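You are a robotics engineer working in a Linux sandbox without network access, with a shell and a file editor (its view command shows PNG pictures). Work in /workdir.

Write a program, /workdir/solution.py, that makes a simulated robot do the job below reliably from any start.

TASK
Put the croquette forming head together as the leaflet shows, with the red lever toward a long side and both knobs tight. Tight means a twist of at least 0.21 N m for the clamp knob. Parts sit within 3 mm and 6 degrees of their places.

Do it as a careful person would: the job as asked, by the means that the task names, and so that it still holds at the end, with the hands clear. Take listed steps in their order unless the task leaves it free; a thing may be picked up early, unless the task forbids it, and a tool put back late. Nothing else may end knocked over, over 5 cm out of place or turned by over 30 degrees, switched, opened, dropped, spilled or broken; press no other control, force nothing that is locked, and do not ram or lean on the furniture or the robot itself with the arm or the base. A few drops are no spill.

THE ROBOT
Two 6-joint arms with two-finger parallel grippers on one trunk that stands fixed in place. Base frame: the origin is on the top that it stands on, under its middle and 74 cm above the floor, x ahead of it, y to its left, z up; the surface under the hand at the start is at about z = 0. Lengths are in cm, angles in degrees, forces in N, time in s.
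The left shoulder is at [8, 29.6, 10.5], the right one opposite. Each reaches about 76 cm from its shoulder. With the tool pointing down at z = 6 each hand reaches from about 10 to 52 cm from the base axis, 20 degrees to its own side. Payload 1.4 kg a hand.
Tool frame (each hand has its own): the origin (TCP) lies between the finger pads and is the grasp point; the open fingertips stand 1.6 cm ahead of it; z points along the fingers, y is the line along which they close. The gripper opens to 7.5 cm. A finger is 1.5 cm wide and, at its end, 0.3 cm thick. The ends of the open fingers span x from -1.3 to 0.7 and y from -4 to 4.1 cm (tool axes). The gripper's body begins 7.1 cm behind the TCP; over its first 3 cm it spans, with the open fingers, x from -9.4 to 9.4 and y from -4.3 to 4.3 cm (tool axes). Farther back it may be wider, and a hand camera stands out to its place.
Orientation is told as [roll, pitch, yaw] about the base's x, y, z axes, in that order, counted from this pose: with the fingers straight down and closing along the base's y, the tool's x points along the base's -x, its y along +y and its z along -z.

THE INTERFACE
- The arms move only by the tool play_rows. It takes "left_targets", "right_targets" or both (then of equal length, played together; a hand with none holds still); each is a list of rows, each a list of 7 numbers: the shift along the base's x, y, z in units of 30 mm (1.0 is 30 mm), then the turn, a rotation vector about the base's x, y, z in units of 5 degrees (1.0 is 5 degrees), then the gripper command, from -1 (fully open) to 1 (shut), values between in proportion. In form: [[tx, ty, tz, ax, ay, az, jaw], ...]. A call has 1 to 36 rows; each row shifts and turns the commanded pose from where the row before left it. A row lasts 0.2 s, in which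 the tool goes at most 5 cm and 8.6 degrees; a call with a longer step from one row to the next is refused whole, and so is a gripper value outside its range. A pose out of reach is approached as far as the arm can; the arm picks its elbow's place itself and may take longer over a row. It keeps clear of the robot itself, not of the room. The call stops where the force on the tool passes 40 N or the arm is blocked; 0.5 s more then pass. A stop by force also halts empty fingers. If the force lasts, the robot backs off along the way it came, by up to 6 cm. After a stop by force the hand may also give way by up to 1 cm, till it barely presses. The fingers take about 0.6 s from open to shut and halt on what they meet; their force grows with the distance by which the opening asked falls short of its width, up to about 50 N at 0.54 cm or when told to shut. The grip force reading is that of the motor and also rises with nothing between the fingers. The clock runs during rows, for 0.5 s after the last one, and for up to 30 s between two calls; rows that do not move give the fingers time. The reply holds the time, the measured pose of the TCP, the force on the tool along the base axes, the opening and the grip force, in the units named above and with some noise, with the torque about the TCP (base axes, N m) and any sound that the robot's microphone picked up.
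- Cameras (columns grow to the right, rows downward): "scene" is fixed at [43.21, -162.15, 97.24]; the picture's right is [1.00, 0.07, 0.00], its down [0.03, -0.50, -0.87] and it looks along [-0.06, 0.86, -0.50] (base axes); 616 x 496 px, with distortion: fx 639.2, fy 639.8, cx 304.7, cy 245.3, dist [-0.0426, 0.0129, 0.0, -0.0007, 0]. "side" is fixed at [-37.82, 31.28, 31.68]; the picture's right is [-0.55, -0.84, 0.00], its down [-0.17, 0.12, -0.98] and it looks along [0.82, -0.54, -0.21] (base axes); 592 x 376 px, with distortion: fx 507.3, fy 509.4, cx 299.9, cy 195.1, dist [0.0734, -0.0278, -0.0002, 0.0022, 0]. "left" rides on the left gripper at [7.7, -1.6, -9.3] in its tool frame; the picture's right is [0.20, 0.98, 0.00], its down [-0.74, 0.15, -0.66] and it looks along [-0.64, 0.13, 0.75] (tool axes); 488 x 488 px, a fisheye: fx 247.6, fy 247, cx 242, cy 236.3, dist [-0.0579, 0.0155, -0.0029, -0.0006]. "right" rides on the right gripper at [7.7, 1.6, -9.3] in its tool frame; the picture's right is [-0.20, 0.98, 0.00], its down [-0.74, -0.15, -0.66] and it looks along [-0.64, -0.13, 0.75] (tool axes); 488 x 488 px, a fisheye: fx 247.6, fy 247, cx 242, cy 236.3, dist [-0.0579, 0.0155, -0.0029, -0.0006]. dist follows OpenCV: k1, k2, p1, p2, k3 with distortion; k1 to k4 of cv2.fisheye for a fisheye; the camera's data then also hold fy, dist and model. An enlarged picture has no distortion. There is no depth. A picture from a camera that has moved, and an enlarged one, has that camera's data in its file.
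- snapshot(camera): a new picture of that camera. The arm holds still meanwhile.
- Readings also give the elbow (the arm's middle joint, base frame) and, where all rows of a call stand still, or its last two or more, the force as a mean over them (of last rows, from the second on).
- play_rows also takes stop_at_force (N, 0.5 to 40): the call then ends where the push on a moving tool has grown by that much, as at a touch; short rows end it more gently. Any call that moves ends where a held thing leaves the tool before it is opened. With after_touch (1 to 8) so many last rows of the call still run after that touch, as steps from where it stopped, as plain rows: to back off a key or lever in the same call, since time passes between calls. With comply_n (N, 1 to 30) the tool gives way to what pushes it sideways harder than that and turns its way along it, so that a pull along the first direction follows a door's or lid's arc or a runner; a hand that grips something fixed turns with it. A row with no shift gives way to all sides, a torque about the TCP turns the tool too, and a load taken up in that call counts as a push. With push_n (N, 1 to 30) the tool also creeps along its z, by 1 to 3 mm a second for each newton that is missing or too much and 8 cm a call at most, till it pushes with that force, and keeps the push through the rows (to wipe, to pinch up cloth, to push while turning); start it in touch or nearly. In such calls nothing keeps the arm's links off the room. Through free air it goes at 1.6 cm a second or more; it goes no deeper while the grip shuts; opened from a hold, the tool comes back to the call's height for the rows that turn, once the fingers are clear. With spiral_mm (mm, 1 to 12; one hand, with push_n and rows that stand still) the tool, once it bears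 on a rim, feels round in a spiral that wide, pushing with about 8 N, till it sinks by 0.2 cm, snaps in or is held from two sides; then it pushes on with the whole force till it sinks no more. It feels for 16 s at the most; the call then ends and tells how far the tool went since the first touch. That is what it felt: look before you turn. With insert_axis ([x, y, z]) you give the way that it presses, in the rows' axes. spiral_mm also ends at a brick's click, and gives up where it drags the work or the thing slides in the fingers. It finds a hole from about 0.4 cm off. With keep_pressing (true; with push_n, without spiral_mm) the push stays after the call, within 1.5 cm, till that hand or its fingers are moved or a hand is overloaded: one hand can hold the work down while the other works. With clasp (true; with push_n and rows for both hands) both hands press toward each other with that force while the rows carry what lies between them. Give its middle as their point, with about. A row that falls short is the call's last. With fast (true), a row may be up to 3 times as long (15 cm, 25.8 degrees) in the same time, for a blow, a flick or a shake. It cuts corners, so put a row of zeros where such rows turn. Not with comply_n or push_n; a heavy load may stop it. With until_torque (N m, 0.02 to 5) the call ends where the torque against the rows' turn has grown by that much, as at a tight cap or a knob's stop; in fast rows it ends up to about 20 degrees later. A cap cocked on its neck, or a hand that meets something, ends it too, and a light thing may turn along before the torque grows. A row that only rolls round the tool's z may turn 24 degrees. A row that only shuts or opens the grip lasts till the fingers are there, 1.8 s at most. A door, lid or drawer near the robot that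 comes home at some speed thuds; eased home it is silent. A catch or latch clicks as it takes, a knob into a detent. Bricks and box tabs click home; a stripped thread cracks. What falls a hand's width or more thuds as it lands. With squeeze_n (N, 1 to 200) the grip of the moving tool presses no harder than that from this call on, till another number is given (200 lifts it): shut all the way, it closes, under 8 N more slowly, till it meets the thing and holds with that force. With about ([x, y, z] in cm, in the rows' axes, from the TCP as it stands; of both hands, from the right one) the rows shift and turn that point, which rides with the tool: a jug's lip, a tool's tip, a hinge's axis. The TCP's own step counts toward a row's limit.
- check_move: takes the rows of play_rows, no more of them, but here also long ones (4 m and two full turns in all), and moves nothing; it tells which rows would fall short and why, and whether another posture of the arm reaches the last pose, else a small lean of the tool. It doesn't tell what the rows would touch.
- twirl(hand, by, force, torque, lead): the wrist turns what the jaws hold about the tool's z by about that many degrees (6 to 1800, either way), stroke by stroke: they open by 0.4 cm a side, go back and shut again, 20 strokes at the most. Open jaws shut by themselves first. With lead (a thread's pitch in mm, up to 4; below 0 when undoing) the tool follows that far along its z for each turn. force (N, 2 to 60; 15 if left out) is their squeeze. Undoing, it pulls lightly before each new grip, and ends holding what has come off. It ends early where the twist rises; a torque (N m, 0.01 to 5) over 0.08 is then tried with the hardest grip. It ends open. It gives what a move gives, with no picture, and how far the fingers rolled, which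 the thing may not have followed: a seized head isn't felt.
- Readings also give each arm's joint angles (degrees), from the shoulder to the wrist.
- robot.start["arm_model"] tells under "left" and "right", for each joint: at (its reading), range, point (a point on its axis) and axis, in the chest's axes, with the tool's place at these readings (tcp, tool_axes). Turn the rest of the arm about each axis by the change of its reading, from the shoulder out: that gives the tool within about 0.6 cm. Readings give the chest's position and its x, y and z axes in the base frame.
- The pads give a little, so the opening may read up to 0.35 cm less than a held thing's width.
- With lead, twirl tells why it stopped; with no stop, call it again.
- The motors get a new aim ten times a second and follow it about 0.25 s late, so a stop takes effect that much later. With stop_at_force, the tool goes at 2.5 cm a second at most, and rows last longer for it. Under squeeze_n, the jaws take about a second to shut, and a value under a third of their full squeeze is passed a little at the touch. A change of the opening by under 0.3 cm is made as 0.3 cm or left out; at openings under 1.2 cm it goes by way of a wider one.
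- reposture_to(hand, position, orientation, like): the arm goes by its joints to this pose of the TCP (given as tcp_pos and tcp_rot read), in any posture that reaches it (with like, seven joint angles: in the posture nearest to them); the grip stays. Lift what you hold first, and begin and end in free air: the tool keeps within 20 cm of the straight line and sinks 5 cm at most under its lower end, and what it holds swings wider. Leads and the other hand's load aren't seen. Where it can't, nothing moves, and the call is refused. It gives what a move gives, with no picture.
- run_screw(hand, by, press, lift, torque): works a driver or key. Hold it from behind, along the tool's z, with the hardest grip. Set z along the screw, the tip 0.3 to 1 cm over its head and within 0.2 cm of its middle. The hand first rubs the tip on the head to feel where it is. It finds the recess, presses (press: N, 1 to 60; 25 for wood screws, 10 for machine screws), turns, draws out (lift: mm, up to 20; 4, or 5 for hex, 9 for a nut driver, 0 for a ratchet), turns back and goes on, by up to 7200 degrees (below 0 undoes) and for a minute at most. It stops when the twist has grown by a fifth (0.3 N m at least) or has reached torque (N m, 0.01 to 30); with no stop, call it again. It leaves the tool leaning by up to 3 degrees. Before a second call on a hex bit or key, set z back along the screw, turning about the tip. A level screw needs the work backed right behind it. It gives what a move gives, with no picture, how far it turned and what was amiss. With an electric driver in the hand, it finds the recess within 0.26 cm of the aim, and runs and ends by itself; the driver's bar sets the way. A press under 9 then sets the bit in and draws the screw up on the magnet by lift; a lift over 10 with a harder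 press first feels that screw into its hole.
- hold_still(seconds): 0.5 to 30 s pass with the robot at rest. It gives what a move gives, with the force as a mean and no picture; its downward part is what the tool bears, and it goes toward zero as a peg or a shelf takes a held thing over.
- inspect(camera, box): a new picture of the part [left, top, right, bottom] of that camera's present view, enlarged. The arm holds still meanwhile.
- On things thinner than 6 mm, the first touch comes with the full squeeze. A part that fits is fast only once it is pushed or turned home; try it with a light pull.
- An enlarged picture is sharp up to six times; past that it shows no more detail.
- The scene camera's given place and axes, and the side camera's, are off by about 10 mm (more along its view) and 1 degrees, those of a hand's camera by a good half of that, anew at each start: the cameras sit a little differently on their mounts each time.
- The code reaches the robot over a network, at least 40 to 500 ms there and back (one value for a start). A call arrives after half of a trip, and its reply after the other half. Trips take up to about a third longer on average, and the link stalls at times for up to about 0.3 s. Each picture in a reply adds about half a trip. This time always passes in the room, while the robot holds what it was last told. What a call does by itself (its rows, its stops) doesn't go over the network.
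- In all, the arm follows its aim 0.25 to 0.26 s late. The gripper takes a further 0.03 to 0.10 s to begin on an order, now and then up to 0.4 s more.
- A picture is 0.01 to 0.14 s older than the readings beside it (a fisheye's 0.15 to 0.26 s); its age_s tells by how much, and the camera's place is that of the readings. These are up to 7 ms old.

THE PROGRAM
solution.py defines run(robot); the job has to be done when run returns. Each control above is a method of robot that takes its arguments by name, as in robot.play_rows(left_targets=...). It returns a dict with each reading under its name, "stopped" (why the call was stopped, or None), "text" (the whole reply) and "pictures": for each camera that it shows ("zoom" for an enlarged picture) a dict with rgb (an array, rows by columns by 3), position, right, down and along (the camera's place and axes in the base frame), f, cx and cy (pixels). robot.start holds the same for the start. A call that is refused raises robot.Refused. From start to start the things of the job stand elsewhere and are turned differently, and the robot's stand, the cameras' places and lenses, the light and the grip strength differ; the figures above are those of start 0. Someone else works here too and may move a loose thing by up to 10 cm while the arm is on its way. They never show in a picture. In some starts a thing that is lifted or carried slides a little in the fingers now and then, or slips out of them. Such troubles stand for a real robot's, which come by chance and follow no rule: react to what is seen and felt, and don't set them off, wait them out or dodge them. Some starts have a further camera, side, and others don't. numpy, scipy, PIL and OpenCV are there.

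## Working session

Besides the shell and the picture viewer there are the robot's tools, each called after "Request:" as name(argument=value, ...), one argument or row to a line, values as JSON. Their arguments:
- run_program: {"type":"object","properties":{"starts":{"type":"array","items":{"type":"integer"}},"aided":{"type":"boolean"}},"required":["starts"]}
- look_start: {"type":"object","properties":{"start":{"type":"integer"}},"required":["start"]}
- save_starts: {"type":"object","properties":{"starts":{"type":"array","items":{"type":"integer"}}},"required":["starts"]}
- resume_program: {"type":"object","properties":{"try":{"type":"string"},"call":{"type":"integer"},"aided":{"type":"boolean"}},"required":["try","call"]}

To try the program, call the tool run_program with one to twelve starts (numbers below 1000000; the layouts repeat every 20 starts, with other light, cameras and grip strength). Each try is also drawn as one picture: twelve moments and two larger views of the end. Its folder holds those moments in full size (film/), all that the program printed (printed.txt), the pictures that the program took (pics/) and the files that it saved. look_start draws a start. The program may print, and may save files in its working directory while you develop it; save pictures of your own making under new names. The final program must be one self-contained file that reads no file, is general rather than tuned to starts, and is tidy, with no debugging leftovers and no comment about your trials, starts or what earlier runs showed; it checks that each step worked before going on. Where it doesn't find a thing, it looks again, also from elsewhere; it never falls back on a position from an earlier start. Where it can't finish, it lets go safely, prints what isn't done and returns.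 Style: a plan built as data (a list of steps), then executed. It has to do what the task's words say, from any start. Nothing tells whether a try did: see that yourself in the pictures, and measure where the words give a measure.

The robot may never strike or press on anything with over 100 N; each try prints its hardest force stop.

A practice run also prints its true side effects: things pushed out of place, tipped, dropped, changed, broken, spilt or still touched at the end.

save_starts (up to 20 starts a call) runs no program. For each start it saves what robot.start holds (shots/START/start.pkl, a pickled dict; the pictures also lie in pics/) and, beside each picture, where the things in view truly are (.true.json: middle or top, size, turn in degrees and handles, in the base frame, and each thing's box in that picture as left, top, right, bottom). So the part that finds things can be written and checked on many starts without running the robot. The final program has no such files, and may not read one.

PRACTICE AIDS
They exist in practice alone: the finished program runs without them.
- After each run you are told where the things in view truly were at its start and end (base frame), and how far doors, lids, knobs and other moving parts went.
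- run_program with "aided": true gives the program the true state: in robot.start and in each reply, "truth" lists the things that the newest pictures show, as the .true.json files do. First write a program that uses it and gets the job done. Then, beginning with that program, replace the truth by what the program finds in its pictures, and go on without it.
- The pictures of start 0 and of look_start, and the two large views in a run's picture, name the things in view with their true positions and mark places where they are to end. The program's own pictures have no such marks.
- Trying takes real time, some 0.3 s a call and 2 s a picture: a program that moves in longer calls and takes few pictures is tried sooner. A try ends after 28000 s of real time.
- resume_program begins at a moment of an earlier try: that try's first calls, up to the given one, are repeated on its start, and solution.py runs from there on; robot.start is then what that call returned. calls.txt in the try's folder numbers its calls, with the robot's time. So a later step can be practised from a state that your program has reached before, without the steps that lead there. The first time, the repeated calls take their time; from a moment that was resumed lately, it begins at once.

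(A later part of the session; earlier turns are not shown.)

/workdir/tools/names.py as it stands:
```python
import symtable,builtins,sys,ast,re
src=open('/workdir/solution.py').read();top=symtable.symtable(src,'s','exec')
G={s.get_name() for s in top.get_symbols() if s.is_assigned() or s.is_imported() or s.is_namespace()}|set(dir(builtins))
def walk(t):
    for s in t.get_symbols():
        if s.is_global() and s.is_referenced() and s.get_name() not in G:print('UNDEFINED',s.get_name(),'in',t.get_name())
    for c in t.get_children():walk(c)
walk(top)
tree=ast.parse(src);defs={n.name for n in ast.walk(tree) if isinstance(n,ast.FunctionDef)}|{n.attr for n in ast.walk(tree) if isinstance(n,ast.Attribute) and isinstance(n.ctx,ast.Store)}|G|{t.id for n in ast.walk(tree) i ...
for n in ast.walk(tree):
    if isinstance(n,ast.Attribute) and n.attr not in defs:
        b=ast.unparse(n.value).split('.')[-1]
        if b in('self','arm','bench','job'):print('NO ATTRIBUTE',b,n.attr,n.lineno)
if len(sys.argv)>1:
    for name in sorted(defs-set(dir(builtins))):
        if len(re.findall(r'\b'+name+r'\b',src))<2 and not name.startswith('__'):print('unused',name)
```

```bash
cd /workdir; cat build.sh; wc -l src/*.py; cat src/kin.py src/arm.py
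```

```text
#!/bin/bash
cd /workdir/src
cat kin.py shapes.py see.py find.py arm.py bench.py grasp.py plan.py scout.py hand.py job.py "$@" > ../solution.py
python3 -m py_compile ../solution.py
python3 /workdir/tools/names.py
   281 src/arm.py
   129 src/bench.py
     1 src/cfg.py
   103 src/debug.py
    23 src/exp1.py
    18 src/exp2.py
    13 src/exp3.py
    33 src/exp4.py
    15 src/exp5.py
     9 src/exp6.py
    23 src/exp7.py
    36 src/exp8.py
    22 src/exp9.py
    30 src/exp_common.py
   144 src/find.py
   113 src/grasp.py
   135 src/hand.py
   288 src/job.py
   399 src/job_old.py
   153 src/kin.py
   125 src/kin_old.py
    10 src/log.py
    19 src/main_dev.py
    27 src/plan.py
   109 src/scout.py
   176 src/see.py
   282 src/shapes.py
  2716 total
from collections import Counter, namedtuple
from contextlib import suppress
from functools import lru_cache
from itertools import groupby, product

import cv2
import numpy as np
from scipy.optimize import least_squares
from scipy.spatial import ConvexHull
from scipy.spatial.transform import Rotation

UP = np.array([0.0, 0.0, 1.0])
DOWN_AXES = np.diag([-1.0, 1.0, -1.0])


def turn(vec):
    """Rotation matrix of a rotation vector (radians)."""
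    x, y, z = vec
    a = (x * x + y * y + z * z) ** 0.5
    if a < 1e-12:
        return np.eye(3)
    k = np.array([[0, -z, y], [z, 0, -x], [-y, x, 0]]) / a
    return np.eye(3) + np.sin(a) * k + (1 - np.cos(a)) * k @ k


def turn_of(R):
    return Rotation.from_matrix(R).as_rotvec()


def about_z(deg):
    return turn([0, 0, np.radians(deg)])


def pose(R=None, p=(0, 0, 0)):
    T = np.eye(4)
    if R is not None:
        T[:3, :3] = R
    T[:3, 3] = p
    return T


def flat(x, y, yaw=0.0, z=0.0):
    return pose(about_z(yaw), (x, y, z))


def inv(T):
    return pose(T[:3, :3].T, -T[:3, :3].T @ T[:3, 3])


def apply(T, P):
    return np.asarray(P, float) @ T[:3, :3].T + T[:3, 3]


def nudge(T, d):
    """T shifted by d[:3] and turned by d[3:] in its own frame."""
    return T @ pose(turn(d[3:]), d[:3])


def gap(A, B):
    """The d for which nudge(A, d) is B."""
    D = inv(A) @ B
    return np.r_[D[:3, 3], turn_of(D[:3, :3])]


def yaw_of(T):
    return np.degrees(np.arctan2(T[1, 0] - T[0, 1], T[0, 0] + T[1, 1]))


def wrap(deg, period=360.0):
    return (deg + period / 2) % period - period / 2


def unit(v):
    v = np.asarray(v, float)
    return v / (np.linalg.norm(v, axis=-1, keepdims=True) + 1e-12)


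def nearest_rotation(M):
    u, _, vt = np.linalg.svd(M)
    return u @ vt


def cross(a, b):
    return np.array([a[1] * b[2] - a[2] * b[1], a[2] * b[0] - a[0] * b[2], a[0] * b[1] - a[1] * b[0]])


def angle_about(axis, a, b):
    """The turn about the axis that takes a toward b (radians)."""
    return np.arctan2(axis @ cross(a, b), a @ b - (a @ axis) * (b @ axis))


def raised(T, height, up=UP):
    return pose(T[:3, :3], T[:3, 3] + height * up)


def tilt_of(T):
    return np.degrees(np.arccos(min(1.0, abs(T[2, 2]))))


def tool_pose(p, yaw, lean=0.0):
    """The tool pointing down, turned by yaw, its fingers then swung away from the camera by lean."""
    return pose(about_z(yaw) @ turn([0, -np.radians(lean), 0]) @ DOWN_AXES, p)


class Chain:
    """Forward and inverse kinematics of one arm, in the base frame."""

    JOINTS = [0, 1, 3, 4, 5, 6]

    def __init__(self, start, side):
        m = start["arm_model"][side]
        chest = np.array(start["chest position"])
        self.zero = np.radians(m["at"])[self.JOINTS]
        self.limits = np.radians(m["range"])[self.JOINTS]
        self.limits[2, 0] = np.radians(10)
        self.points = P = np.array(m["point"])[self.JOINTS] + chest
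        self.axes = A = unit(np.array(m["axis"])[self.JOINTS])
        self.tool = pose(nearest_rotation(np.array(m["tool_axes"]).T), m["tcp"] + chest)
        self.wrist = P[5] + A[5] * ((P[4] - P[5]) @ A[5])
        self.base = np.r_[P[0, :2], 0.0]

    def forward(self, q):
        T = self.tool
        for point, axis, angle in zip(self.points[::-1], self.axes[::-1], (q - self.zero)[::-1]):
            R = turn(axis * angle)
            T = pose(R, point - R @ point) @ T
        return T

    def inverse(self, T):
        """The elbow-up joint angles that reach T (limits not applied), or None."""
        P, A, d = self.points, self.axes, np.zeros(6)
        D = T @ inv(self.tool)
        wrist = apply(D, self.wrist) - P[0]
        d[0] = angle_about(A[0], self.wrist - P[0], wrist)
        back = turn(-d[0] * A[0])
        R = back @ D[:3, :3]
        pitch = angle_about(A[1], A[5], R @ A[5])
        pitched = turn(pitch * A[1])
        span = P[0] + back @ wrist + pitched @ (P[3] - self.wrist) - P[1]
        upper, fore, span = (v - A[1] * (v @ A[1]) for v in (P[2] - P[1], P[3] - P[2], span))
        bend = (span @ span - upper @ upper - fore @ fore) / (2 * np.sqrt((upper @ upper) * (fore @ fore)))
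        if abs(bend) > 0.999:
            return None
        d[2] = np.arccos(bend) - angle_about(A[1], upper, fore)
        d[1] = angle_about(A[1], upper + turn(d[2] * A[1]) @ fore, span)
        d[3] = pitch - d[1] - d[2]
        d[4] = angle_about(A[4], A[5], pitched.T @ R @ A[5])
        d[5] = angle_about(A[5], A[4], (pitched @ turn(d[4] * A[4])).T @ R @ A[4])
        return wrap(self.zero + d, 2 * np.pi)

    def margin(self, q):
        """Degrees to the nearest joint limit."""
        return np.degrees(np.minimum(q - self.limits[:, 0], self.limits[:, 1] - q).min())


# ---------------------------------------------------------------- the arm

class Trouble(Exception):
    """A step did not go as it should."""


class Halted(Trouble):
    """The robot ended a move early."""


class Unreachable(Trouble):
    """The arm cannot get to a pose."""

    def __init__(self):
        super().__init__("a pose is out of reach")


class Relief:
    """The height of whatever stands on the table, cell by cell."""

    CELL, CORNER, SIZE = 0.25, np.array([-30.0, -90.0]), (580, 520)

    def __init__(self, bodies, floor=0.0):
        self.heights, self.grown = np.full(self.SIZE, floor, np.float32), {}
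        tiers = [apply(T, np.c_[outline, np.full(len(outline), z)])
                 for shape, T in bodies for slab in shape.slabs for z, outline in slab.tiers()]
        for tier in sorted(tiers, key=lambda t: t[:, 2].max()):
            cells = np.round((tier[:, :2] - self.CORNER) / self.CELL * 16).astype(np.int32)
            cv2.fillPoly(self.heights, [cells], max(float(tier[:, 2].max()), floor), shift=4)

    def under(self, P, margin):
        """The greatest height within the margin around each point."""
        if margin not in self.grown:
            size = 2 * round(margin / self.CELL) + 1
            self.grown[margin] = cv2.dilate(self.heights, cv2.getStructuringElement(cv2.MORPH_ELLIPSE, (size, size)))
        ij = np.clip(((P[:, :2] - self.CORNER) / self.CELL + 0.5).astype(int), 0, np.array(self.SIZE[::-1]) - 1)
        return self.grown[margin][ij[:, 1], ij[:, 0]]

    def clearance(self, P, margin):
        return float((P[:, 2] - self.under(P, margin)).min())


def read_pose(reply, side):
    turned = Rotation.from_euler("xyz", reply[side + "_tcp_rot"], degrees=True).as_matrix()
    return pose(turned @ DOWN_AXES, reply[side + "_tcp_pos"])


def rows_along(poses, jaw):
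    return [[*map(float, np.r_[(B[:3, 3] - A[:3, 3]) / 3, np.degrees(turn_of(B[:3, :3] @ A[:3, :3].T)) / 5, jaw])]
            for A, B in zip(poses[:-1], poses[1:])]


def between(A, B, t):
    return pose(turn(t * turn_of(B[:3, :3] @ A[:3, :3].T)) @ A[:3, :3], A[:3, 3] + t * (B[:3, 3] - A[:3, 3]))


def paced(poses, speed):
    """The path through the poses as one pose per row, eased at both ends; speed is in cm per row."""
    steps = [max(np.linalg.norm(B[:3, 3] - A[:3, 3]) / speed, np.linalg.norm(gap(A, B)[3:]) / np.radians(7.0))
             for A, B in zip(poses[:-1], poses[1:])]
    ends = np.r_[0, np.cumsum(steps)]
    if ends[-1] < 1e-6:
        return poses[-1:]
    n = int(np.ceil(ends[-1] + 1.2))
    shares = np.minimum(1.0, 0.4 * np.minimum(np.arange(n) + 1, n - np.arange(n)))
    places = np.interp(np.cumsum(shares) / shares.sum() * ends[-1], ends, np.arange(len(ends)))
    legs = np.minimum(places.astype(int), len(poses) - 2)
    return [between(poses[i], poses[i + 1], at - i) for i, at in zip(legs, places)]


class Arm:
    """The right arm with its camera. Poses are true ones: the readings, corrected by the joints' offsets."""

    SHAKE = np.radians([1.0, 1.0, -1.0, 1.0, 1.0, 1.0])
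    HEADROOM, ELBOWROOM = 3.2, 2.0

    def __init__(self, robot):
        self.robot, self.reply = robot, robot.start
        self.chain = Chain(robot.start, "right")
        self.aim = self.read()
        self.lens = View(robot.start["pictures"]["right"])
        self.given_mount = inv(self.aim) @ self.lens.read
        self.mount, self.offsets = self.given_mount, np.zeros(6)
        self.asked = FULL_OPENING
        self.stands = Relief([(stands_shape(self.chain.base), np.eye(4))])

    def read(self):
        return read_pose(self.reply, "right")

    def true(self, read):
        return self.chain.forward(self.chain.inverse(read) + self.offsets)

    def tool(self):
        return self.true(self.read())

    def goal(self):
        return self.true(self.aim)

    def opening(self):
        return self.reply["right_grip_width"]

    def joints(self, T):
        q = self.chain.inverse(T)
        return None if q is None else q - self.offsets

    def margin(self, T):
        q = self.joints(T)
        return -90.0 if q is None else self.chain.margin(q)

    def polar(self, p):
        """Azimuth and distance of a point from the arm's base."""
        x, y = p[:2] - self.chain.base[:2]
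        return np.degrees(np.arctan2(y, x)), np.hypot(x, y)

    def station(self, azimuth, radius, z, lean=0.0, spin=0.0):
        T = tool_pose(self.chain.base + np.r_[polar(radius, azimuth), z], azimuth, lean)
        return T @ pose(about_z(-spin))

    def within_reach(self, T):
        """T, leaned outward as far as it takes to reach it."""
        across = about_z(self.polar(T[:3, 3])[0])[:, 1]
        for lean in range(0, 40):
            leaned = pose(turn(-np.radians(lean) * across) @ T[:3, :3], T[:3, 3])
            if self.margin(leaned) > 1.5:
                return leaned
        raise Unreachable

    def above(self, T, rise, sway=0.5):
        """T raised, and drawn in toward the arm's base by up to sway times the rise if it cannot be reached else."""
        inward = np.r_[polar(-rise, self.polar(T[:3, 3])[0]), 0]
        for share in np.arange(0, sway + 0.01, 0.1):
            P = pose(T[:3, :3], T[:3, 3] + rise * UP + share * inward)
            if self.margin(P) > 1.5:
                break
        return P

    def play_joints(self, path, **options):
        if any(q is None for q in path):
            raise Unreachable
        poses = [self.aim] + [self.chain.forward(q) for q in path]
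        rows = rows_along(poses, np.clip(1 - 2 * self.asked / FULL_OPENING, -1, 1))
        for i in range(0, len(rows), 36):
            try:
                self.reply = self.robot.play_rows(right_targets=rows[i:i + 36], **options)
            except self.robot.Refused as refusal:
                raise Trouble(f"a move was refused ({refusal})") from None
            self.aim = poses[min(i + 36, len(rows))]
            if self.reply["stopped"]:
                self.aim = self.read()
                raise Halted(f"the arm stopped ({self.reply['stopped']})")

    def play(self, poses, **options):
        self.play_joints([self.joints(T) for T in poses], **options)

    def move(self, T, speed=1.0):
        self.play(paced([self.goal(), T], speed) + [T])

    def grip(self, opening, **options):
        self.asked = opening
        self.play([self.goal()], **options)

    def shake(self, T, size=0.9):
        """Joint angles for a fading shake about T, which takes the friction out of the joints."""
        q = self.joints(T)
        return [q] if q is None else [q + self.SHAKE * s * (-1) ** k for k, s in enumerate(np.linspace(size, 0, 10))]

    def settle(self, T, drop=0.0):
        """Come to rest at T, from drop above it."""
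        above = self.above(T, drop)
        path = [self.joints(P) for P in paced([self.goal(), above], 1.0)] + self.shake(above)
        self.play_joints(path + [self.joints(P) for P in paced([above, T, T], 0.3) + [T]])
        self.aim = between(self.aim, self.read(), 0.6)

    def lower(self, T):
        """Go down to T in stages, each from where the hand has really got to; gives the height still missing."""
        self.move(raised(T, 0.6), 0.6)
        for _ in range(2):
            short = self.tool()[2, 3] - T[2, 3]
            if short > 0.1:
                self.move(raised(self.goal(), -min(short, 0.9)), 0.3)
        return self.tool()[2, 3] - T[2, 3]

    def lift(self, rise):
        self.move(self.within_reach(self.above(self.goal(), rise)), 0.8)

    def twist(self):
        """The torque (N m) that resists a clockwise turn of the hand."""
        return self.reply["right_ft_torque"][2]

    def route(self, stops, relief, points):
        """Poses along the joints' way through the stops, each high enough to clear everything."""
        poses = []
        for a, b in zip(stops[:-1], stops[1:]):
            n = 2 + int(np.degrees(np.abs((b - a) * [2, 1, 1, 1, 1, 0.7]).max()) / 3)
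            poses += [self.chain.forward(q + self.offsets) for q in np.linspace(a, b, n)]
        lifts = np.zeros(len(poses))
        for _ in range(3):
            lack = np.array([self.HEADROOM - relief.clearance(apply(T, points), self.ELBOWROOM) for T in poses]).clip(0)
            apart = np.abs(np.arange(len(lack)) - np.arange(len(lack))[:, None])
            lack = (lack - 0.4 * (apart - 1).clip(0)).max(1)
            lifts += lack
            if lifts.max() > 15:
                return None
            if lack.max() < 0.1:
                break
            try:
                poses = [self.within_reach(raised(T, lift)) for T, lift in zip(poses, lack)]
            except Unreachable:
                return None
        return poses if all(self.stands.clearance(apply(T, points), 0.0) > 0 for T in poses) else None

    def travel(self, T, relief, load=np.zeros((0, 3)), speed=3.0):
        """Go up, across and down to T; load holds points on what is carried (tool frame)."""
        points = np.vstack([hand_points(round(max(self.asked, self.opening()), 1)), load])
        a, b = self.joints(self.goal()), self.joints(T)
        if b is None:
            raise Unreachable
        hub = self.joints(self.station(20, 28, 12))[:5]
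        for stops in ([a, b], [a, np.r_[hub, a[5]], np.r_[hub, b[5]], b]):
            way = self.route(stops, relief, points)
            if way:
                self.play(paced([self.goal(), way[0]], 1.5) + way[:1] + paced(way, speed) + way[-1:] + paced([way[-1], T], 1.5) + [T])
                return
        raise Unreachable

    def look(self, box=None):
        """A picture from the hand's camera: the whole, or the part box enlarged."""
        if box is None:
            view = View(self.robot.snapshot(camera="right")["pictures"]["right"])
        else:
            view = View(self.robot.inspect(camera="right", box=[int(v) for v in box])["pictures"]["zoom"])
        view.joints, view.opening = self.chain.inverse(self.read()), self.opening()
        return self.place_camera(view)

    def look_at(self, points, least=120):
        """An enlarged picture of the points (base frame), as far as they lie well within the lens's circle."""
        uv = self.lens.project(apply(inv(self.tool() @ self.mount), points))
        centre = np.array([self.lens.cx, self.lens.cy])
        inner = np.linalg.norm(uv - centre, axis=1) < 175
        uv = uv[inner] if inner.any() else centre[None]
        middle, half = (uv.min(0) + uv.max(0)) / 2, max(np.ptp(uv, axis=0).max() + 36, least) / 2
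        while np.hypot(*(np.abs(middle - centre) + half)) > 215:
            middle, half = middle + 0.02 * (centre - middle), 0.98 * half
        return self.look(np.r_[middle - half, middle + half])

    def place_camera(self, view):
        view.tool = self.chain.forward(view.joints + self.offsets)
        view.T = view.tool @ self.mount
        view.hidden = [(gripper_shape(view.opening), inv(self.mount))]
        return view

    def calibrate(self, sightings, fingers, plate):
        """Fit the joints' offsets and the camera's mount to sightings of the plate and of the fingers."""
        def weights(fit, floor):
            return np.linalg.cholesky(np.linalg.inv(np.linalg.inv(fit.info + 1e-3 * np.eye(6)) + np.diag(np.square(floor)))).T

        plate_weights = [weights(fit, [0.12, 0.12, 0.12, 0.004, 0.004, 0.004]) for _, fit in sightings]
        finger_weights = [weights(fit, [0.01, 0.01, 0.01, 0.002, 0.002, 0.002]) for fit in fingers]

        def misses(x):
            mount, placed = nudge(self.given_mount, x[6:12]), plate @ flat(*x[12:])
            parts = [x[:6] / np.radians([1, 3, 3, 3, 3, 3]), x[6:9] / 0.5, x[9:12] / 0.01]
            parts += [W @ gap(fit.X, inv(mount)) for fit, W in zip(fingers, finger_weights)]
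            parts += [W @ gap(fit.X, inv(self.chain.forward(q + x[:6]) @ mount) @ placed)
                      for (q, fit), W in zip(sightings, plate_weights)]
            return np.concatenate(parts)

        x = least_squares(misses, np.zeros(15), loss="soft_l1", f_scale=2.0, x_scale="jac").x
        self.offsets, self.mount = x[:6], nudge(self.given_mount, x[6:12])
        return plate @ flat(*x[12:])


def park_left_arm(robot):
    """Swing the left arm out to its own side, where it is in nobody's way."""
    chain = Chain(robot.start, "left")
    start = read_pose(robot.start, "left")
    x, y, _ = start[:3, 3] - chain.base
    way = [start] + [tool_pose(chain.base + np.r_[polar(17, a), 14], a) for a in np.linspace(np.degrees(np.arctan2(y, x)), 90, 12)]
    robot.play_rows(left_targets=rows_along([start] + paced(way, 2.5), -1.0))
```

```bash
cd /workdir; cat src/shapes.py src/see.py
```

```text
# ---------------------------------------------------------------- part models (cm)

def arc(cx, cy, r, a0=0.0, a1=360.0, step=0.1):
    n = max(4, int(abs(np.radians(a1 - a0)) * r / step), int(abs(a1 - a0) / 10))
    a = np.radians(np.linspace(a0, a1, n + 1))
    return np.c_[cx + r * np.cos(a), cy + r * np.sin(a)]


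def resample(loop, step=0.1):
    """Evenly spaced points and unit tangents of a closed outline."""
    loop = np.vstack([loop, loop[:1]])
    seg = np.diff(loop, axis=0)
    length = np.hypot(*seg.T)
    keep = length > 1e-9
    first, seg, length = loop[:-1][keep], seg[keep], length[keep]
    ends = np.cumsum(length)
    n = max(24, int(ends[-1] / step))
    s = (np.arange(n) + 0.5) * ends[-1] / n
    i = np.searchsorted(ends, s)
    along = seg[i] / length[i, None]
    return first[i] + along * (s - ends[i] + length[i])[:, None], along


class Slab:
    """An outline with round holes, extruded from z0 to z1."""

    CELL = 0.04

    def __init__(self, outline, holes, z0, z1):
        self.z0, self.z1, self.holes, self.depth = z0, z1, holes, None
        self.outline = outline
        self.middle = (outline.min(0) + outline.max(0)) / 2
        self.radius = np.hypot(*(outline - self.middle).T).max()

    def tiers(self):
        """Outlines, each with the height that the body has within it."""
        return [(self.z1, self.outline)]

    def inside(self, xy):
        """How deep points lie within the outline (negative outside)."""
        half = self.radius + 1.0
        if self.depth is None:
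            n = int(2 * half / self.CELL) + 1
            mask = np.zeros((n, n), np.uint8)
            cells = lambda p: np.round((p - self.middle + half) / self.CELL * 16).astype(np.int32)
            cv2.fillPoly(mask, [cells(self.outline)], 1, shift=4)
            for hole in self.holes:
                cv2.fillPoly(mask, [cells(arc(*hole))], 0, shift=4)
            self.depth = (cv2.distanceTransform(mask, cv2.DIST_L2, 5) - 1.0
                          - cv2.distanceTransform(1 - mask, cv2.DIST_L2, 5)) * self.CELL
        ij = np.clip(((xy - self.middle + half) / self.CELL + 0.5).astype(int), 0, len(self.depth) - 1)
        return self.depth[ij[..., 1], ij[..., 0]]

    def blocks(self, P, eye, grow):
        """Which sight lines from the points P to the eye pass through the slab."""
        d = eye - P
        dz = np.where(np.abs(d[:, 2]) < 1e-6, 1e-6, d[:, 2])
        ta, tb = (self.z0 - grow - P[:, 2]) / dz, (self.z1 + grow - P[:, 2]) / dz
        o, e = P[:, :2] - self.middle, d[:, :2]
        a, b = (e * e).sum(1) + 1e-9, (o * e).sum(1)
        disc = b * b - a * ((o * o).sum(1) - (self.radius + grow) ** 2)
        root = np.sqrt(np.maximum(disc, 0))
        t0 = np.maximum(np.maximum(np.minimum(ta, tb), (-b - root) / a), 0)
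        t1 = np.minimum(np.minimum(np.maximum(ta, tb), (-b + root) / a), 1)
        hit = (disc > 0) & (t1 > t0)
        i = np.nonzero(hit)[0]
        if len(i):
            t = t0[i, None] + (t1 - t0)[i, None] * np.linspace(0, 1, 9)
            hit[i] = (self.inside(P[i, None, :2] + t[..., None] * e[i, None]) > -grow).any(1)
        return hit


class Solid:
    """The convex hull of some points."""

    def __init__(self, points):
        self.points, self.planes = points, ConvexHull(points).equations

    def tiers(self):
        z = self.points[:, 2]
        chords = np.linspace(self.points[:, None], self.points[None], 60).reshape(-1, 3)
        levels = np.arange(z.min(), z.max() - 0.5, 1.0)
        return [(level + 1.0, cv2.convexHull(chords[chords[:, 2] >= level, :2].astype(np.float32))[:, 0]) for level in levels]

    def blocks(self, P, eye, grow):
        at_point = P @ self.planes[:, :3].T + self.planes[:, 3] - grow
        at_eye = self.planes[:, :3] @ eye + self.planes[:, 3] - grow
        t = at_point / (at_point - at_eye + 1e-9)
        enters = np.where(at_point > 0, np.where(at_eye > 0, 2, t), 0).max(1)
        return enters < np.where(at_eye > 0, t, 1).min(1)


class Shape:
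    """A part as edges to look for in pictures and slabs that hide them."""

    def __init__(self):
        self.points, self.tangents = np.zeros((0, 3)), np.zeros((0, 3))
        self.posts, self.slabs = [], []

    def rim(self, loop, z):
        p, t = resample(loop)
        self.points = np.vstack([self.points, np.c_[p, np.full(len(p), z)]])
        self.tangents = np.vstack([self.tangents, np.c_[t, np.zeros(len(t))]])

    def line(self, corners, step=0.1):
        for a, b in zip(corners[:-1], corners[1:]):
            n = max(1, int(np.linalg.norm(b - a) / step))
            self.points = np.vstack([self.points, a + (b - a) * (np.arange(n)[:, None] + 0.5) / n])
            self.tangents = np.vstack([self.tangents, np.tile(unit(b - a), (n, 1))])
        return self

    def slab(self, outline, holes, z0, z1, corners=()):
        self.slabs.append(Slab(outline, holes, z0, z1))
        for loop in [outline] + [arc(*h) for h in holes]:
            self.rim(loop, z0)
            self.rim(loop, z1)
        self.posts += [(x, y, 0.0, z0, z1) for x, y in corners]
        return self

    def post(self, x, y, r, z0, z1, bevel=0.0, bore=0.0, mouth=0.0, foot=True):
        """An upright cylinder with a bevelled top and, optionally, a countersunk bore."""
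        self.slabs.append(Slab(arc(x, y, r), [(x, y, bore + mouth)] if bore else [], z0, z1 - bevel))
        self.posts.append((x, y, r, z0, z1 - bevel))
        self.rim(arc(x, y, r), z1 - bevel)
        if foot:
            self.rim(arc(x, y, r), z0)
        if bevel:
            self.slabs.append(Slab(arc(x, y, r - bevel / 2), [(x, y, bore + mouth)] if bore else [], z0, z1))
            self.rim(arc(x, y, r - bevel), z1)
        if bore:
            self.rim(arc(x, y, bore + mouth), z1)
        if mouth:
            self.rim(arc(x, y, bore), z1 - mouth)
        return self

    def edges(self, eye):
        """Edge points and tangents, with the posts' outlines as seen from the eye."""
        P, T = [self.points], [self.tangents]
        for x, y, r, z0, z1 in self.posts:
            n = max(3, int((z1 - z0) / 0.1))
            z = z0 + (z1 - z0) * (np.arange(n) + 1.0) / (n + 1)
            reach = np.hypot(eye[0] - x, eye[1] - y)
            if reach < 1.5 * r:
                continue
            toward, spread = np.arctan2(eye[1] - y, eye[0] - x), np.arccos(r / reach)
            for a in (toward + spread, toward - spread)[:2 if r else 1]:
                P.append(np.c_[np.full(n, x + r * np.cos(a)), np.full(n, y + r * np.sin(a)), z])
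                T.append(np.tile(UP, (n, 1)))
        return np.vstack(P), np.vstack(T)

    def blocks(self, P, eye, grow):
        hit = np.zeros(len(P), bool)
        for slab in self.slabs:
            hit |= slab.blocks(P, eye, grow)
        return hit


def polar(r, deg):
    return r * np.cos(np.radians(deg)), r * np.sin(np.radians(deg))


PLATE_TOP, STUD_X, STUD_TOP, PIN_TOP = 1.6, 7.84, 7.28, 2.71
PIN = np.array([4.695, 0.577, 0.0])
PEG = np.array([2.905, 1.112, 0.0])
JAW_TOP, RING_TOP, SLEEVE_TOP, BRIDGE_TOP, KNOB_TOP, NOZZLE_TOP, TUBE_TOP = 1.4, 0.6, 3.2, 1.0, 1.8, 3.4, 4.4
SPIGOT, SHANK, LEVER = 0.9, 3.0, 8.6
JAW_TIP = np.array([0.152, 1.16])
SIXTHS = [about_z(60 * k) for k in range(6)]


def make_shapes():
    corners = [arc(x * 7.91, y * 4.905, 1.58, a, a + 90) for x, y, a in ((1, 1, 0), (-1, 1, 90), (-1, -1, 180), (1, -1, 270))]
    plate = Shape().slab(np.vstack(corners), [(0, 0, 1.56)], 0.48, PLATE_TOP)
    for R in SIXTHS:
        plate.post(*(R @ PIN)[:2], 0.295, PLATE_TOP, PIN_TOP, bevel=0.11)
    for x in (STUD_X, -STUD_X):
        plate.post(x, 0, 0.385, PLATE_TOP, STUD_TOP, bevel=0.06)

    sector = np.vstack([JAW_TIP, arc(0, 0, 5.802, -19.15, 39.2)])
    jaw = Shape().slab(sector, [(*PIN[:2], 0.375)], 0.02, JAW_TOP - 0.015, corners=sector[[0, 1, -1]])
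    jaw.post(*PEG[:2], 0.6, JAW_TOP - 0.015, 3.0, bevel=0.15, foot=False)

    disc = np.vstack([arc(0, 0, 5.585, -77.5, 257.5), arc(0, -8.7, 1.21, 180, 360)])
    ring = Shape().slab(disc, [(0, 0, 1.495)] + [(*(R @ [2.891, 1.112, 0])[:2], 0.755) for R in SIXTHS], 0, RING_TOP)
    ring.post(0, -LEVER, 0.895, RING_TOP, 3.4, bevel=0.2)

    bar = np.vstack([arc(7.8, 0, 1.571, -81, 81), [[0.23, 2.768], [-0.23, 2.768]],
                     arc(-7.8, 0, 1.571, 99, 261), [[-0.23, -2.768], [0.23, -2.768]]])
    bridge = Shape().slab(bar, [(0, 0, 1.576), (7.8, 0, 0.49), (-7.8, 0, 0.49)], 0.03, BRIDGE_TOP - 0.01)

    def on_board(x, up):
        return np.array([x, up * np.sin(np.radians(27.3)), up * np.cos(np.radians(27.3))])

    leaflet = Shape().line([on_board(-21, 29.6), on_board(-21, 0), on_board(21, 0), on_board(21, 29.6)], 0.4)
    for up in (9.6, 18.1, 26.5):
        leaflet.line([on_board(-20, up), on_board(20, up)], 1.0)
    for x in (-10, 0, 10):
        leaflet.line([on_board(x, 1), on_board(x, 26.5)], 1.0)
    leaflet.slabs.append(Solid(np.array([p for x in (-21, 21) for p in (on_board(x, 0), on_board(x, 29.6), (x, 19.3, 0))])))
    return {
        "leaflet": leaflet, "plate": plate, "jaw": jaw, "ring": ring, "bridge": bridge,
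        "sleeve": Shape().post(0, 0, 0.89, 0.03, SLEEVE_TOP - 0.02, bore=0.45, mouth=0.1),
        "knob": Shape().post(0, 0, 1.472, 0.38, KNOB_TOP, bore=0.455).post(0, 0, 1.05, 0, 0.38),
        "nozzle": Shape().post(0, 0, 1.985, SPIGOT + 0.02, NOZZLE_TOP - 0.01, bore=0.855, mouth=0.145).post(0, 0, 1.49, 0.07, SPIGOT + 0.02),
        "tube": Shape().post(0, 0, 1.185, SHANK + 0.01, TUBE_TOP - 0.01, bore=0.505).post(0, 0, 0.8, 0.07, SHANK + 0.01),
    }


SHAPES = make_shapes()

# Cross sections of a finger from its tip up: front z, x and outer y; back z, x and outer y; inner y.
FINGER = np.array([[1.6, 0.5, 0.28, 1.6, -0.53, 0.17, 0.0], [1.27, 0.52, 0.335, 1.0, -1.07, 0.27, -0.02],
                   [-1.16, 0.536, 0.76, -0.63, -2.61, 0.8, 0.05], [-3.2, 0.556, 1.6, -3.17, -4.86, 1.7, 0.21],
                   [-4.6, 0.6, 2.15, -4.1, -7.0, 2.2, 0.3], [-6.0, 0.6, 2.3, -4.6, -9.3, 2.3, 0.35]])
FINGER_TIP, FULL_OPENING = 1.6, 7.5


def box_corners(xs, ys, zs):
    return np.array([(x, y, z) for x in xs for y in ys for z in zs], float)


def stands_shape(base):
    """The robot's own column and the feet of its arms; base is where one arm stands."""
    stands = Shape().post(0, 0, 5.0, 0, 4.5).post(0, 0, 3.2, 0, 45)
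    for y in (base[1], -base[1]):
        foot = box_corners((0.5, 9), (y - 10, y + 10), (0,))[[0, 1, 3, 2], :2]
        stands.post(base[0], y, 5.2, 0, 22).slab(foot, [], 0, 0.6)
    return stands


def finger_corners(opening):
    """Per finger and section: the front inner, front outer, back outer and back inner corner (tool frame)."""
    one = np.array([[(xf, yi, zf), (xf, yf, zf), (xb, yb, zb), (xb, yi, zb)] for zf, xf, yf, zb, xb, yb, yi in FINGER])
    one[..., 1] += opening / 2
    return one, one * [1, -1, 1]


def gripper_shape(opening):
    """The gripper as what it hides from the hand's camera."""
    shape = Shape()
    for finger in finger_corners(opening):
        shape.slabs += [Solid(finger[i:i + 2].reshape(-1, 3)) for i in range(len(FINGER) - 1)]
    shape.slabs.append(Solid(box_corners((-9.3, 1.4), (-6.3, 6.3), (-22, -6.0))))
    return shape


def finger_outline(opening):
    """The edges of the open fingers that stand out against the table."""
    shape = Shape()
    for finger in finger_corners(opening):
        shape.line(np.vstack([finger[3::-1, 1], finger[0, 0], finger[:4, 3]]), 0.04)
    return shape


def patch(a, b, c, step=0.55):
    """Points that fill the parallelogram with the corner a and its neighbours b and c."""
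    a, b, c = (np.asarray(v, float) for v in (a, b, c))
    s, t = (np.linspace(0, 1, 2 + int(np.linalg.norm(v - a) / step)) for v in (b, c))
    return (a + s[:, None, None] * (b - a) + t[:, None] * (c - a)).reshape(-1, 3)


@lru_cache(maxsize=None)
def hand_points(opening):
    """Points on those sides of the fingers, gripper, camera and wrist that could touch things (tool frame)."""
    points = []
    for finger in finger_corners(opening):
        for low, high in zip(finger[:-1], finger[1:]):
            for corners in np.linspace(low, high, 2 + int(np.abs(high - low).max() / 0.45)):
                for a, b in ((0, 1), (1, 2), (2, 3), (3, 0)):
                    points.append(np.linspace(corners[a], corners[b], 2 + int(np.abs(corners[a] - corners[b]).max() / 0.9)))
    half = max(4.4, opening / 2 + 2.6)
    points.append(patch((-9.4, -half, -6.2), (1.4, -half, -6.2), (-9.4, half, -6.2), 0.8))
    points.append(patch((1.4, -half, -6.2), (1.4, -half, -9.0), (1.4, half, -6.2), 0.8))
    camera = [(6.2, -8.9), (9.3, -8.9), (10.1, -10.1), (10.1, -12.5)]
    for (x0, z0), (x1, z1) in zip(camera[:-1], camera[1:]):
        points.append(patch((x0, -0.6, z0), (x1, -0.6, z1), (x0, 3.8, z0), 0.8))
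    for z in (-13.0, -20.0):
        wrist = arc(-4.4, 0, 7.0, step=1.0)
        points.append(np.c_[wrist, np.full(len(wrist), z)])
    return np.vstack(points)


# ---------------------------------------------------------------- pictures and edge fitting

class View:
    """A picture with its lens; T is where its camera is believed to be."""

    def __init__(self, picture):
        self.rgb = np.ascontiguousarray(picture["rgb"])
        self.f, self.cx, self.cy = picture["f"], picture["cx"], picture["cy"]
        self.fy = picture.get("fy", self.f)
        self.fisheye = picture["dist"] if picture.get("model") == "fisheye" else None
        axes = np.array([picture["right"], picture["down"], picture["along"]]).T
        self.read = pose(nearest_rotation(axes), picture["position"])
        self.T = self.read
        self.image = cv2.GaussianBlur(((self.rgb.astype(np.float32) + 8) / 128) ** GAMMA, (0, 0), 0.7)
        self.hidden, self.fields = [], {}

    def project(self, P):
        """Pixels of points given in the camera's frame."""
        x, y, z = P[..., 0], P[..., 1], P[..., 2]
        if self.fisheye is None:
            s = 1 / np.maximum(z, 1e-3)
        else:
            r = np.hypot(x, y) + 1e-9
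            a = np.arctan2(r, z)
            b, k = np.minimum(a, 1.3) ** 2, self.fisheye
            s = a * (1 + b * (k[0] + b * (k[1] + b * (k[2] + b * k[3])))) / r
        return np.stack([self.cx + self.f * s * x, self.cy + self.fy * s * y], -1)

    def shows(self, uv, rim=4):
        h, w = self.rgb.shape[:2]
        ok = (uv[..., 0] > rim) & (uv[..., 1] > rim) & (uv[..., 0] < w - 1 - rim) & (uv[..., 1] < h - 1 - rim)
        if self.fisheye is not None:
            ok &= np.hypot(uv[..., 0] - self.cx, uv[..., 1] - self.cy) < 1.04 * self.f - rim
        return ok

    def clear(self, P, grow=0.12):
        """Which points (camera frame) are in the picture and not behind what the hand brings along."""
        ok = self.shows(self.project(P)) & (P[:, 2] > 0)
        for shape, B in self.hidden:
            back = inv(B)
            ok[ok] = ~shape.blocks(apply(back, P[ok]), back[:3, 3], grow)
        return ok

    def directions(self, blur):
        if blur not in self.fields:
            self.fields[blur] = edge_directions(128 * self.image ** (0.5 / GAMMA), blur)
        return self.fields[blur]

    def sample(self, uv, image=None):
        uv = uv.astype(np.float32)
        return cv2.remap(self.image if image is None else image, uv[..., 0], uv[..., 1],
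                         cv2.INTER_LINEAR, borderMode=cv2.BORDER_REPLICATE)


class Edges:
    """The edge points that bodies [(shape, pose in the frame X)] show, X being given in the camera's frame."""

    def __init__(self, view, bodies, X, others=(), most=700):
        P, T = [], []
        for k, (shape, B) in enumerate(bodies):
            p, t = shape.edges(inv(X @ B)[:3, 3])
            P.append(apply(B, p))
            T.append(t @ B[:3, :3].T)
        P, T = np.vstack(P), np.vstack(T)
        index = np.nonzero(view.clear(apply(X, P)))[0]
        blockers = [(s, X @ B, -0.035) for s, B in bodies] + [(s, B, 0.12) for s, B in others]
        for shape, B, grow in blockers:
            back = inv(B)
            index = index[~shape.blocks(apply(back @ X, P[index]), back[:3, 3], grow)]
        if len(index) > most:
            index = index[np.linspace(0, len(index) - 1, most).astype(int)]
        self.view, self.index, self.P, self.T = view, index, P[index], T[index]

    def seen(self, X):
        """Pixels, unit normals, and the normal shift per nudge of X."""
        P, T = apply(X, self.P), self.T @ X[:3, :3].T
        uv = self.view.project(P)
        along = unit(self.view.project(P + 0.01 * T) - uv)
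        normal = np.c_[-along[:, 1], along[:, 0]]
        m = unit(np.cross(P, T))
        gain = ((self.view.project(P + 0.01 * m) - uv) * normal).sum(1) / 0.01
        m = (m * gain[:, None]) @ X[:3, :3]
        return uv, normal, np.c_[m, np.cross(self.P, m)]

    def peaks(self, uv, normal, reach):
        """Offsets (pixels) and weights of the edges found along each normal."""
        line = uv[:, None] + np.arange(-reach - 2, reach + 3)[None, :, None] * normal[:, None]
        along = np.c_[normal[:, 1], -normal[:, 0]][:, None]
        rows = [self.view.sample(line + s * along) for s in (-1.5, 0, 1.5)]
        mean = sum(rows) / 3
        g = np.linalg.norm(mean[:, 2:] - mean[:, :-2], axis=2) / 2
        a, b, c = g[:, :-2], g[:, 1:-1], g[:, 2:]
        offset = np.arange(-reach, reach + 1) + np.clip(0.5 * (a - c) / np.minimum(a - 2 * b + c, -1e-9), -0.5, 0.5)
        sideways = np.linalg.norm(rows[2] - rows[0], axis=2)[:, 2:-2] / 3
        strength = np.maximum(b - sideways, 0) * ((b >= a) & (b > c)) / mean[:, 2:-2].mean(2) ** (1 - 0.5 / GAMMA)
        strength *= 64 / GAMMA
        return offset, strength ** 2 / (strength ** 2 + EDGE_LEVEL ** 2)


GAMMA = 2.0
EDGE_LEVEL = 5.0
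Fit = namedtuple("Fit", "X info share count")


def fit_edges(view, bodies, X, spread, others=(), reach=10, prior=None):
    """Refine the pose X (in the camera's frame); spread is the prior's standard deviation per nudge."""
    prior = X if prior is None else prior
    spread = np.asarray(spread, float)
    stiff = np.diag(1 / spread ** 2) if spread.ndim == 1 else np.linalg.inv(spread)
    info, share, count = np.zeros((6, 6)), 0.0, 0
    widths = [w for w in (reach / 2.0, reach / 4.0) if w > 1.6] + [1.5, 1.0]
    for stage, width in enumerate(widths):
        if stage in (0, len(widths) - 2):
            edges = Edges(view, bodies, X, others)
        count = len(edges.P)
        if count < 12:
            return Fit(X, np.zeros((6, 6)), 0.0, count)
        uv, normal, J = edges.seen(X)
        offset, strength = edges.peaks(uv, normal, int(2.5 * width + 2))
        d, pull = np.zeros(6), gap(X, prior)
        for _ in range(6):
            miss = offset - (J @ d)[:, None]
            w = strength * np.exp(-0.5 * (miss / width) ** 2)
            w /= w.sum(1, keepdims=True) + 0.15
            weight = w.sum(1)
            info = (J.T * weight) @ J / (EDGE_NOISE * width) ** 2
            d = np.linalg.solve(info + stiff, J.T @ (w * offset).sum(1) / (EDGE_NOISE * width) ** 2 + stiff @ pull)
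        X, share = nudge(X, d), weight.mean()
    return Fit(X, info, share, count)


EDGE_NOISE = 2.0


def best_shift(view, bodies, X, grid, others=(), blur=2.0):
    """Of the poses nudge(X, d) for d in grid, the one whose edges agree best with the picture."""
    edges = Edges(view, bodies, X, others, most=260)
    if len(edges.P) < 12:
        return X, 0.0
    field = view.directions(blur)
    uv, normal, _ = edges.seen(X)
    kind = direction_index(normal)
    P = edges.P + grid[:, None, :3] + np.cross(grid[:, None, 3:], edges.P)
    at = np.round(view.project(apply(X, P))).astype(int)
    h, w = field.shape[1:]
    score = field[kind, np.clip(at[..., 1], 0, h - 1), np.clip(at[..., 0], 0, w - 1)].mean(1)
    return nudge(X, grid[np.argmax(score)]), float(score.max())


def direction_index(normal):
    return np.round(np.arctan2(normal[:, 1], normal[:, 0]) / np.pi * 8).astype(int) % 8


def edge_directions(image, blur):
    """For eight directions, how much each pixel lies on an edge with that normal (0 to 1)."""
    gx, gy = cv2.Sobel(image, cv2.CV_32F, 1, 0, scale=0.125), cv2.Sobel(image, cv2.CV_32F, 0, 1, scale=0.125)
    xx, xy, yy = (cv2.GaussianBlur((a * b).sum(2), (0, 0), 0.8) for a, b in ((gx, gx), (gx, gy), (gy, gy)))
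    power = np.hypot(xx - yy, 2 * xy)
    angle = np.arctan2(2 * xy, xx - yy)
    level = power / (power + EDGE_LEVEL ** 2)
    layers = []
    for k in range(8):
        layer = level * np.maximum(np.cos(angle - k * np.pi / 4), 0) ** 2
        size = 2 * int(blur / 2) + 1
        layer = cv2.GaussianBlur(cv2.dilate(layer.astype(np.float32), np.ones((size, size))), (0, 0), blur / 2)
        layer[[0, -1]] = layer[:, [0, -1]] = 0
        layers.append(layer)
    return np.array(layers)


def lattice(*spans):
    """All nudges on a grid; each span is (half width, step) or None."""
    axes = [np.arange(-round(s[0] / s[1]), round(s[0] / s[1]) + 1) * s[1] if s else [0.0] for s in spans]
    return np.stack(np.meshgrid(*axes, indexing="ij"), -1).reshape(-1, 6)
```

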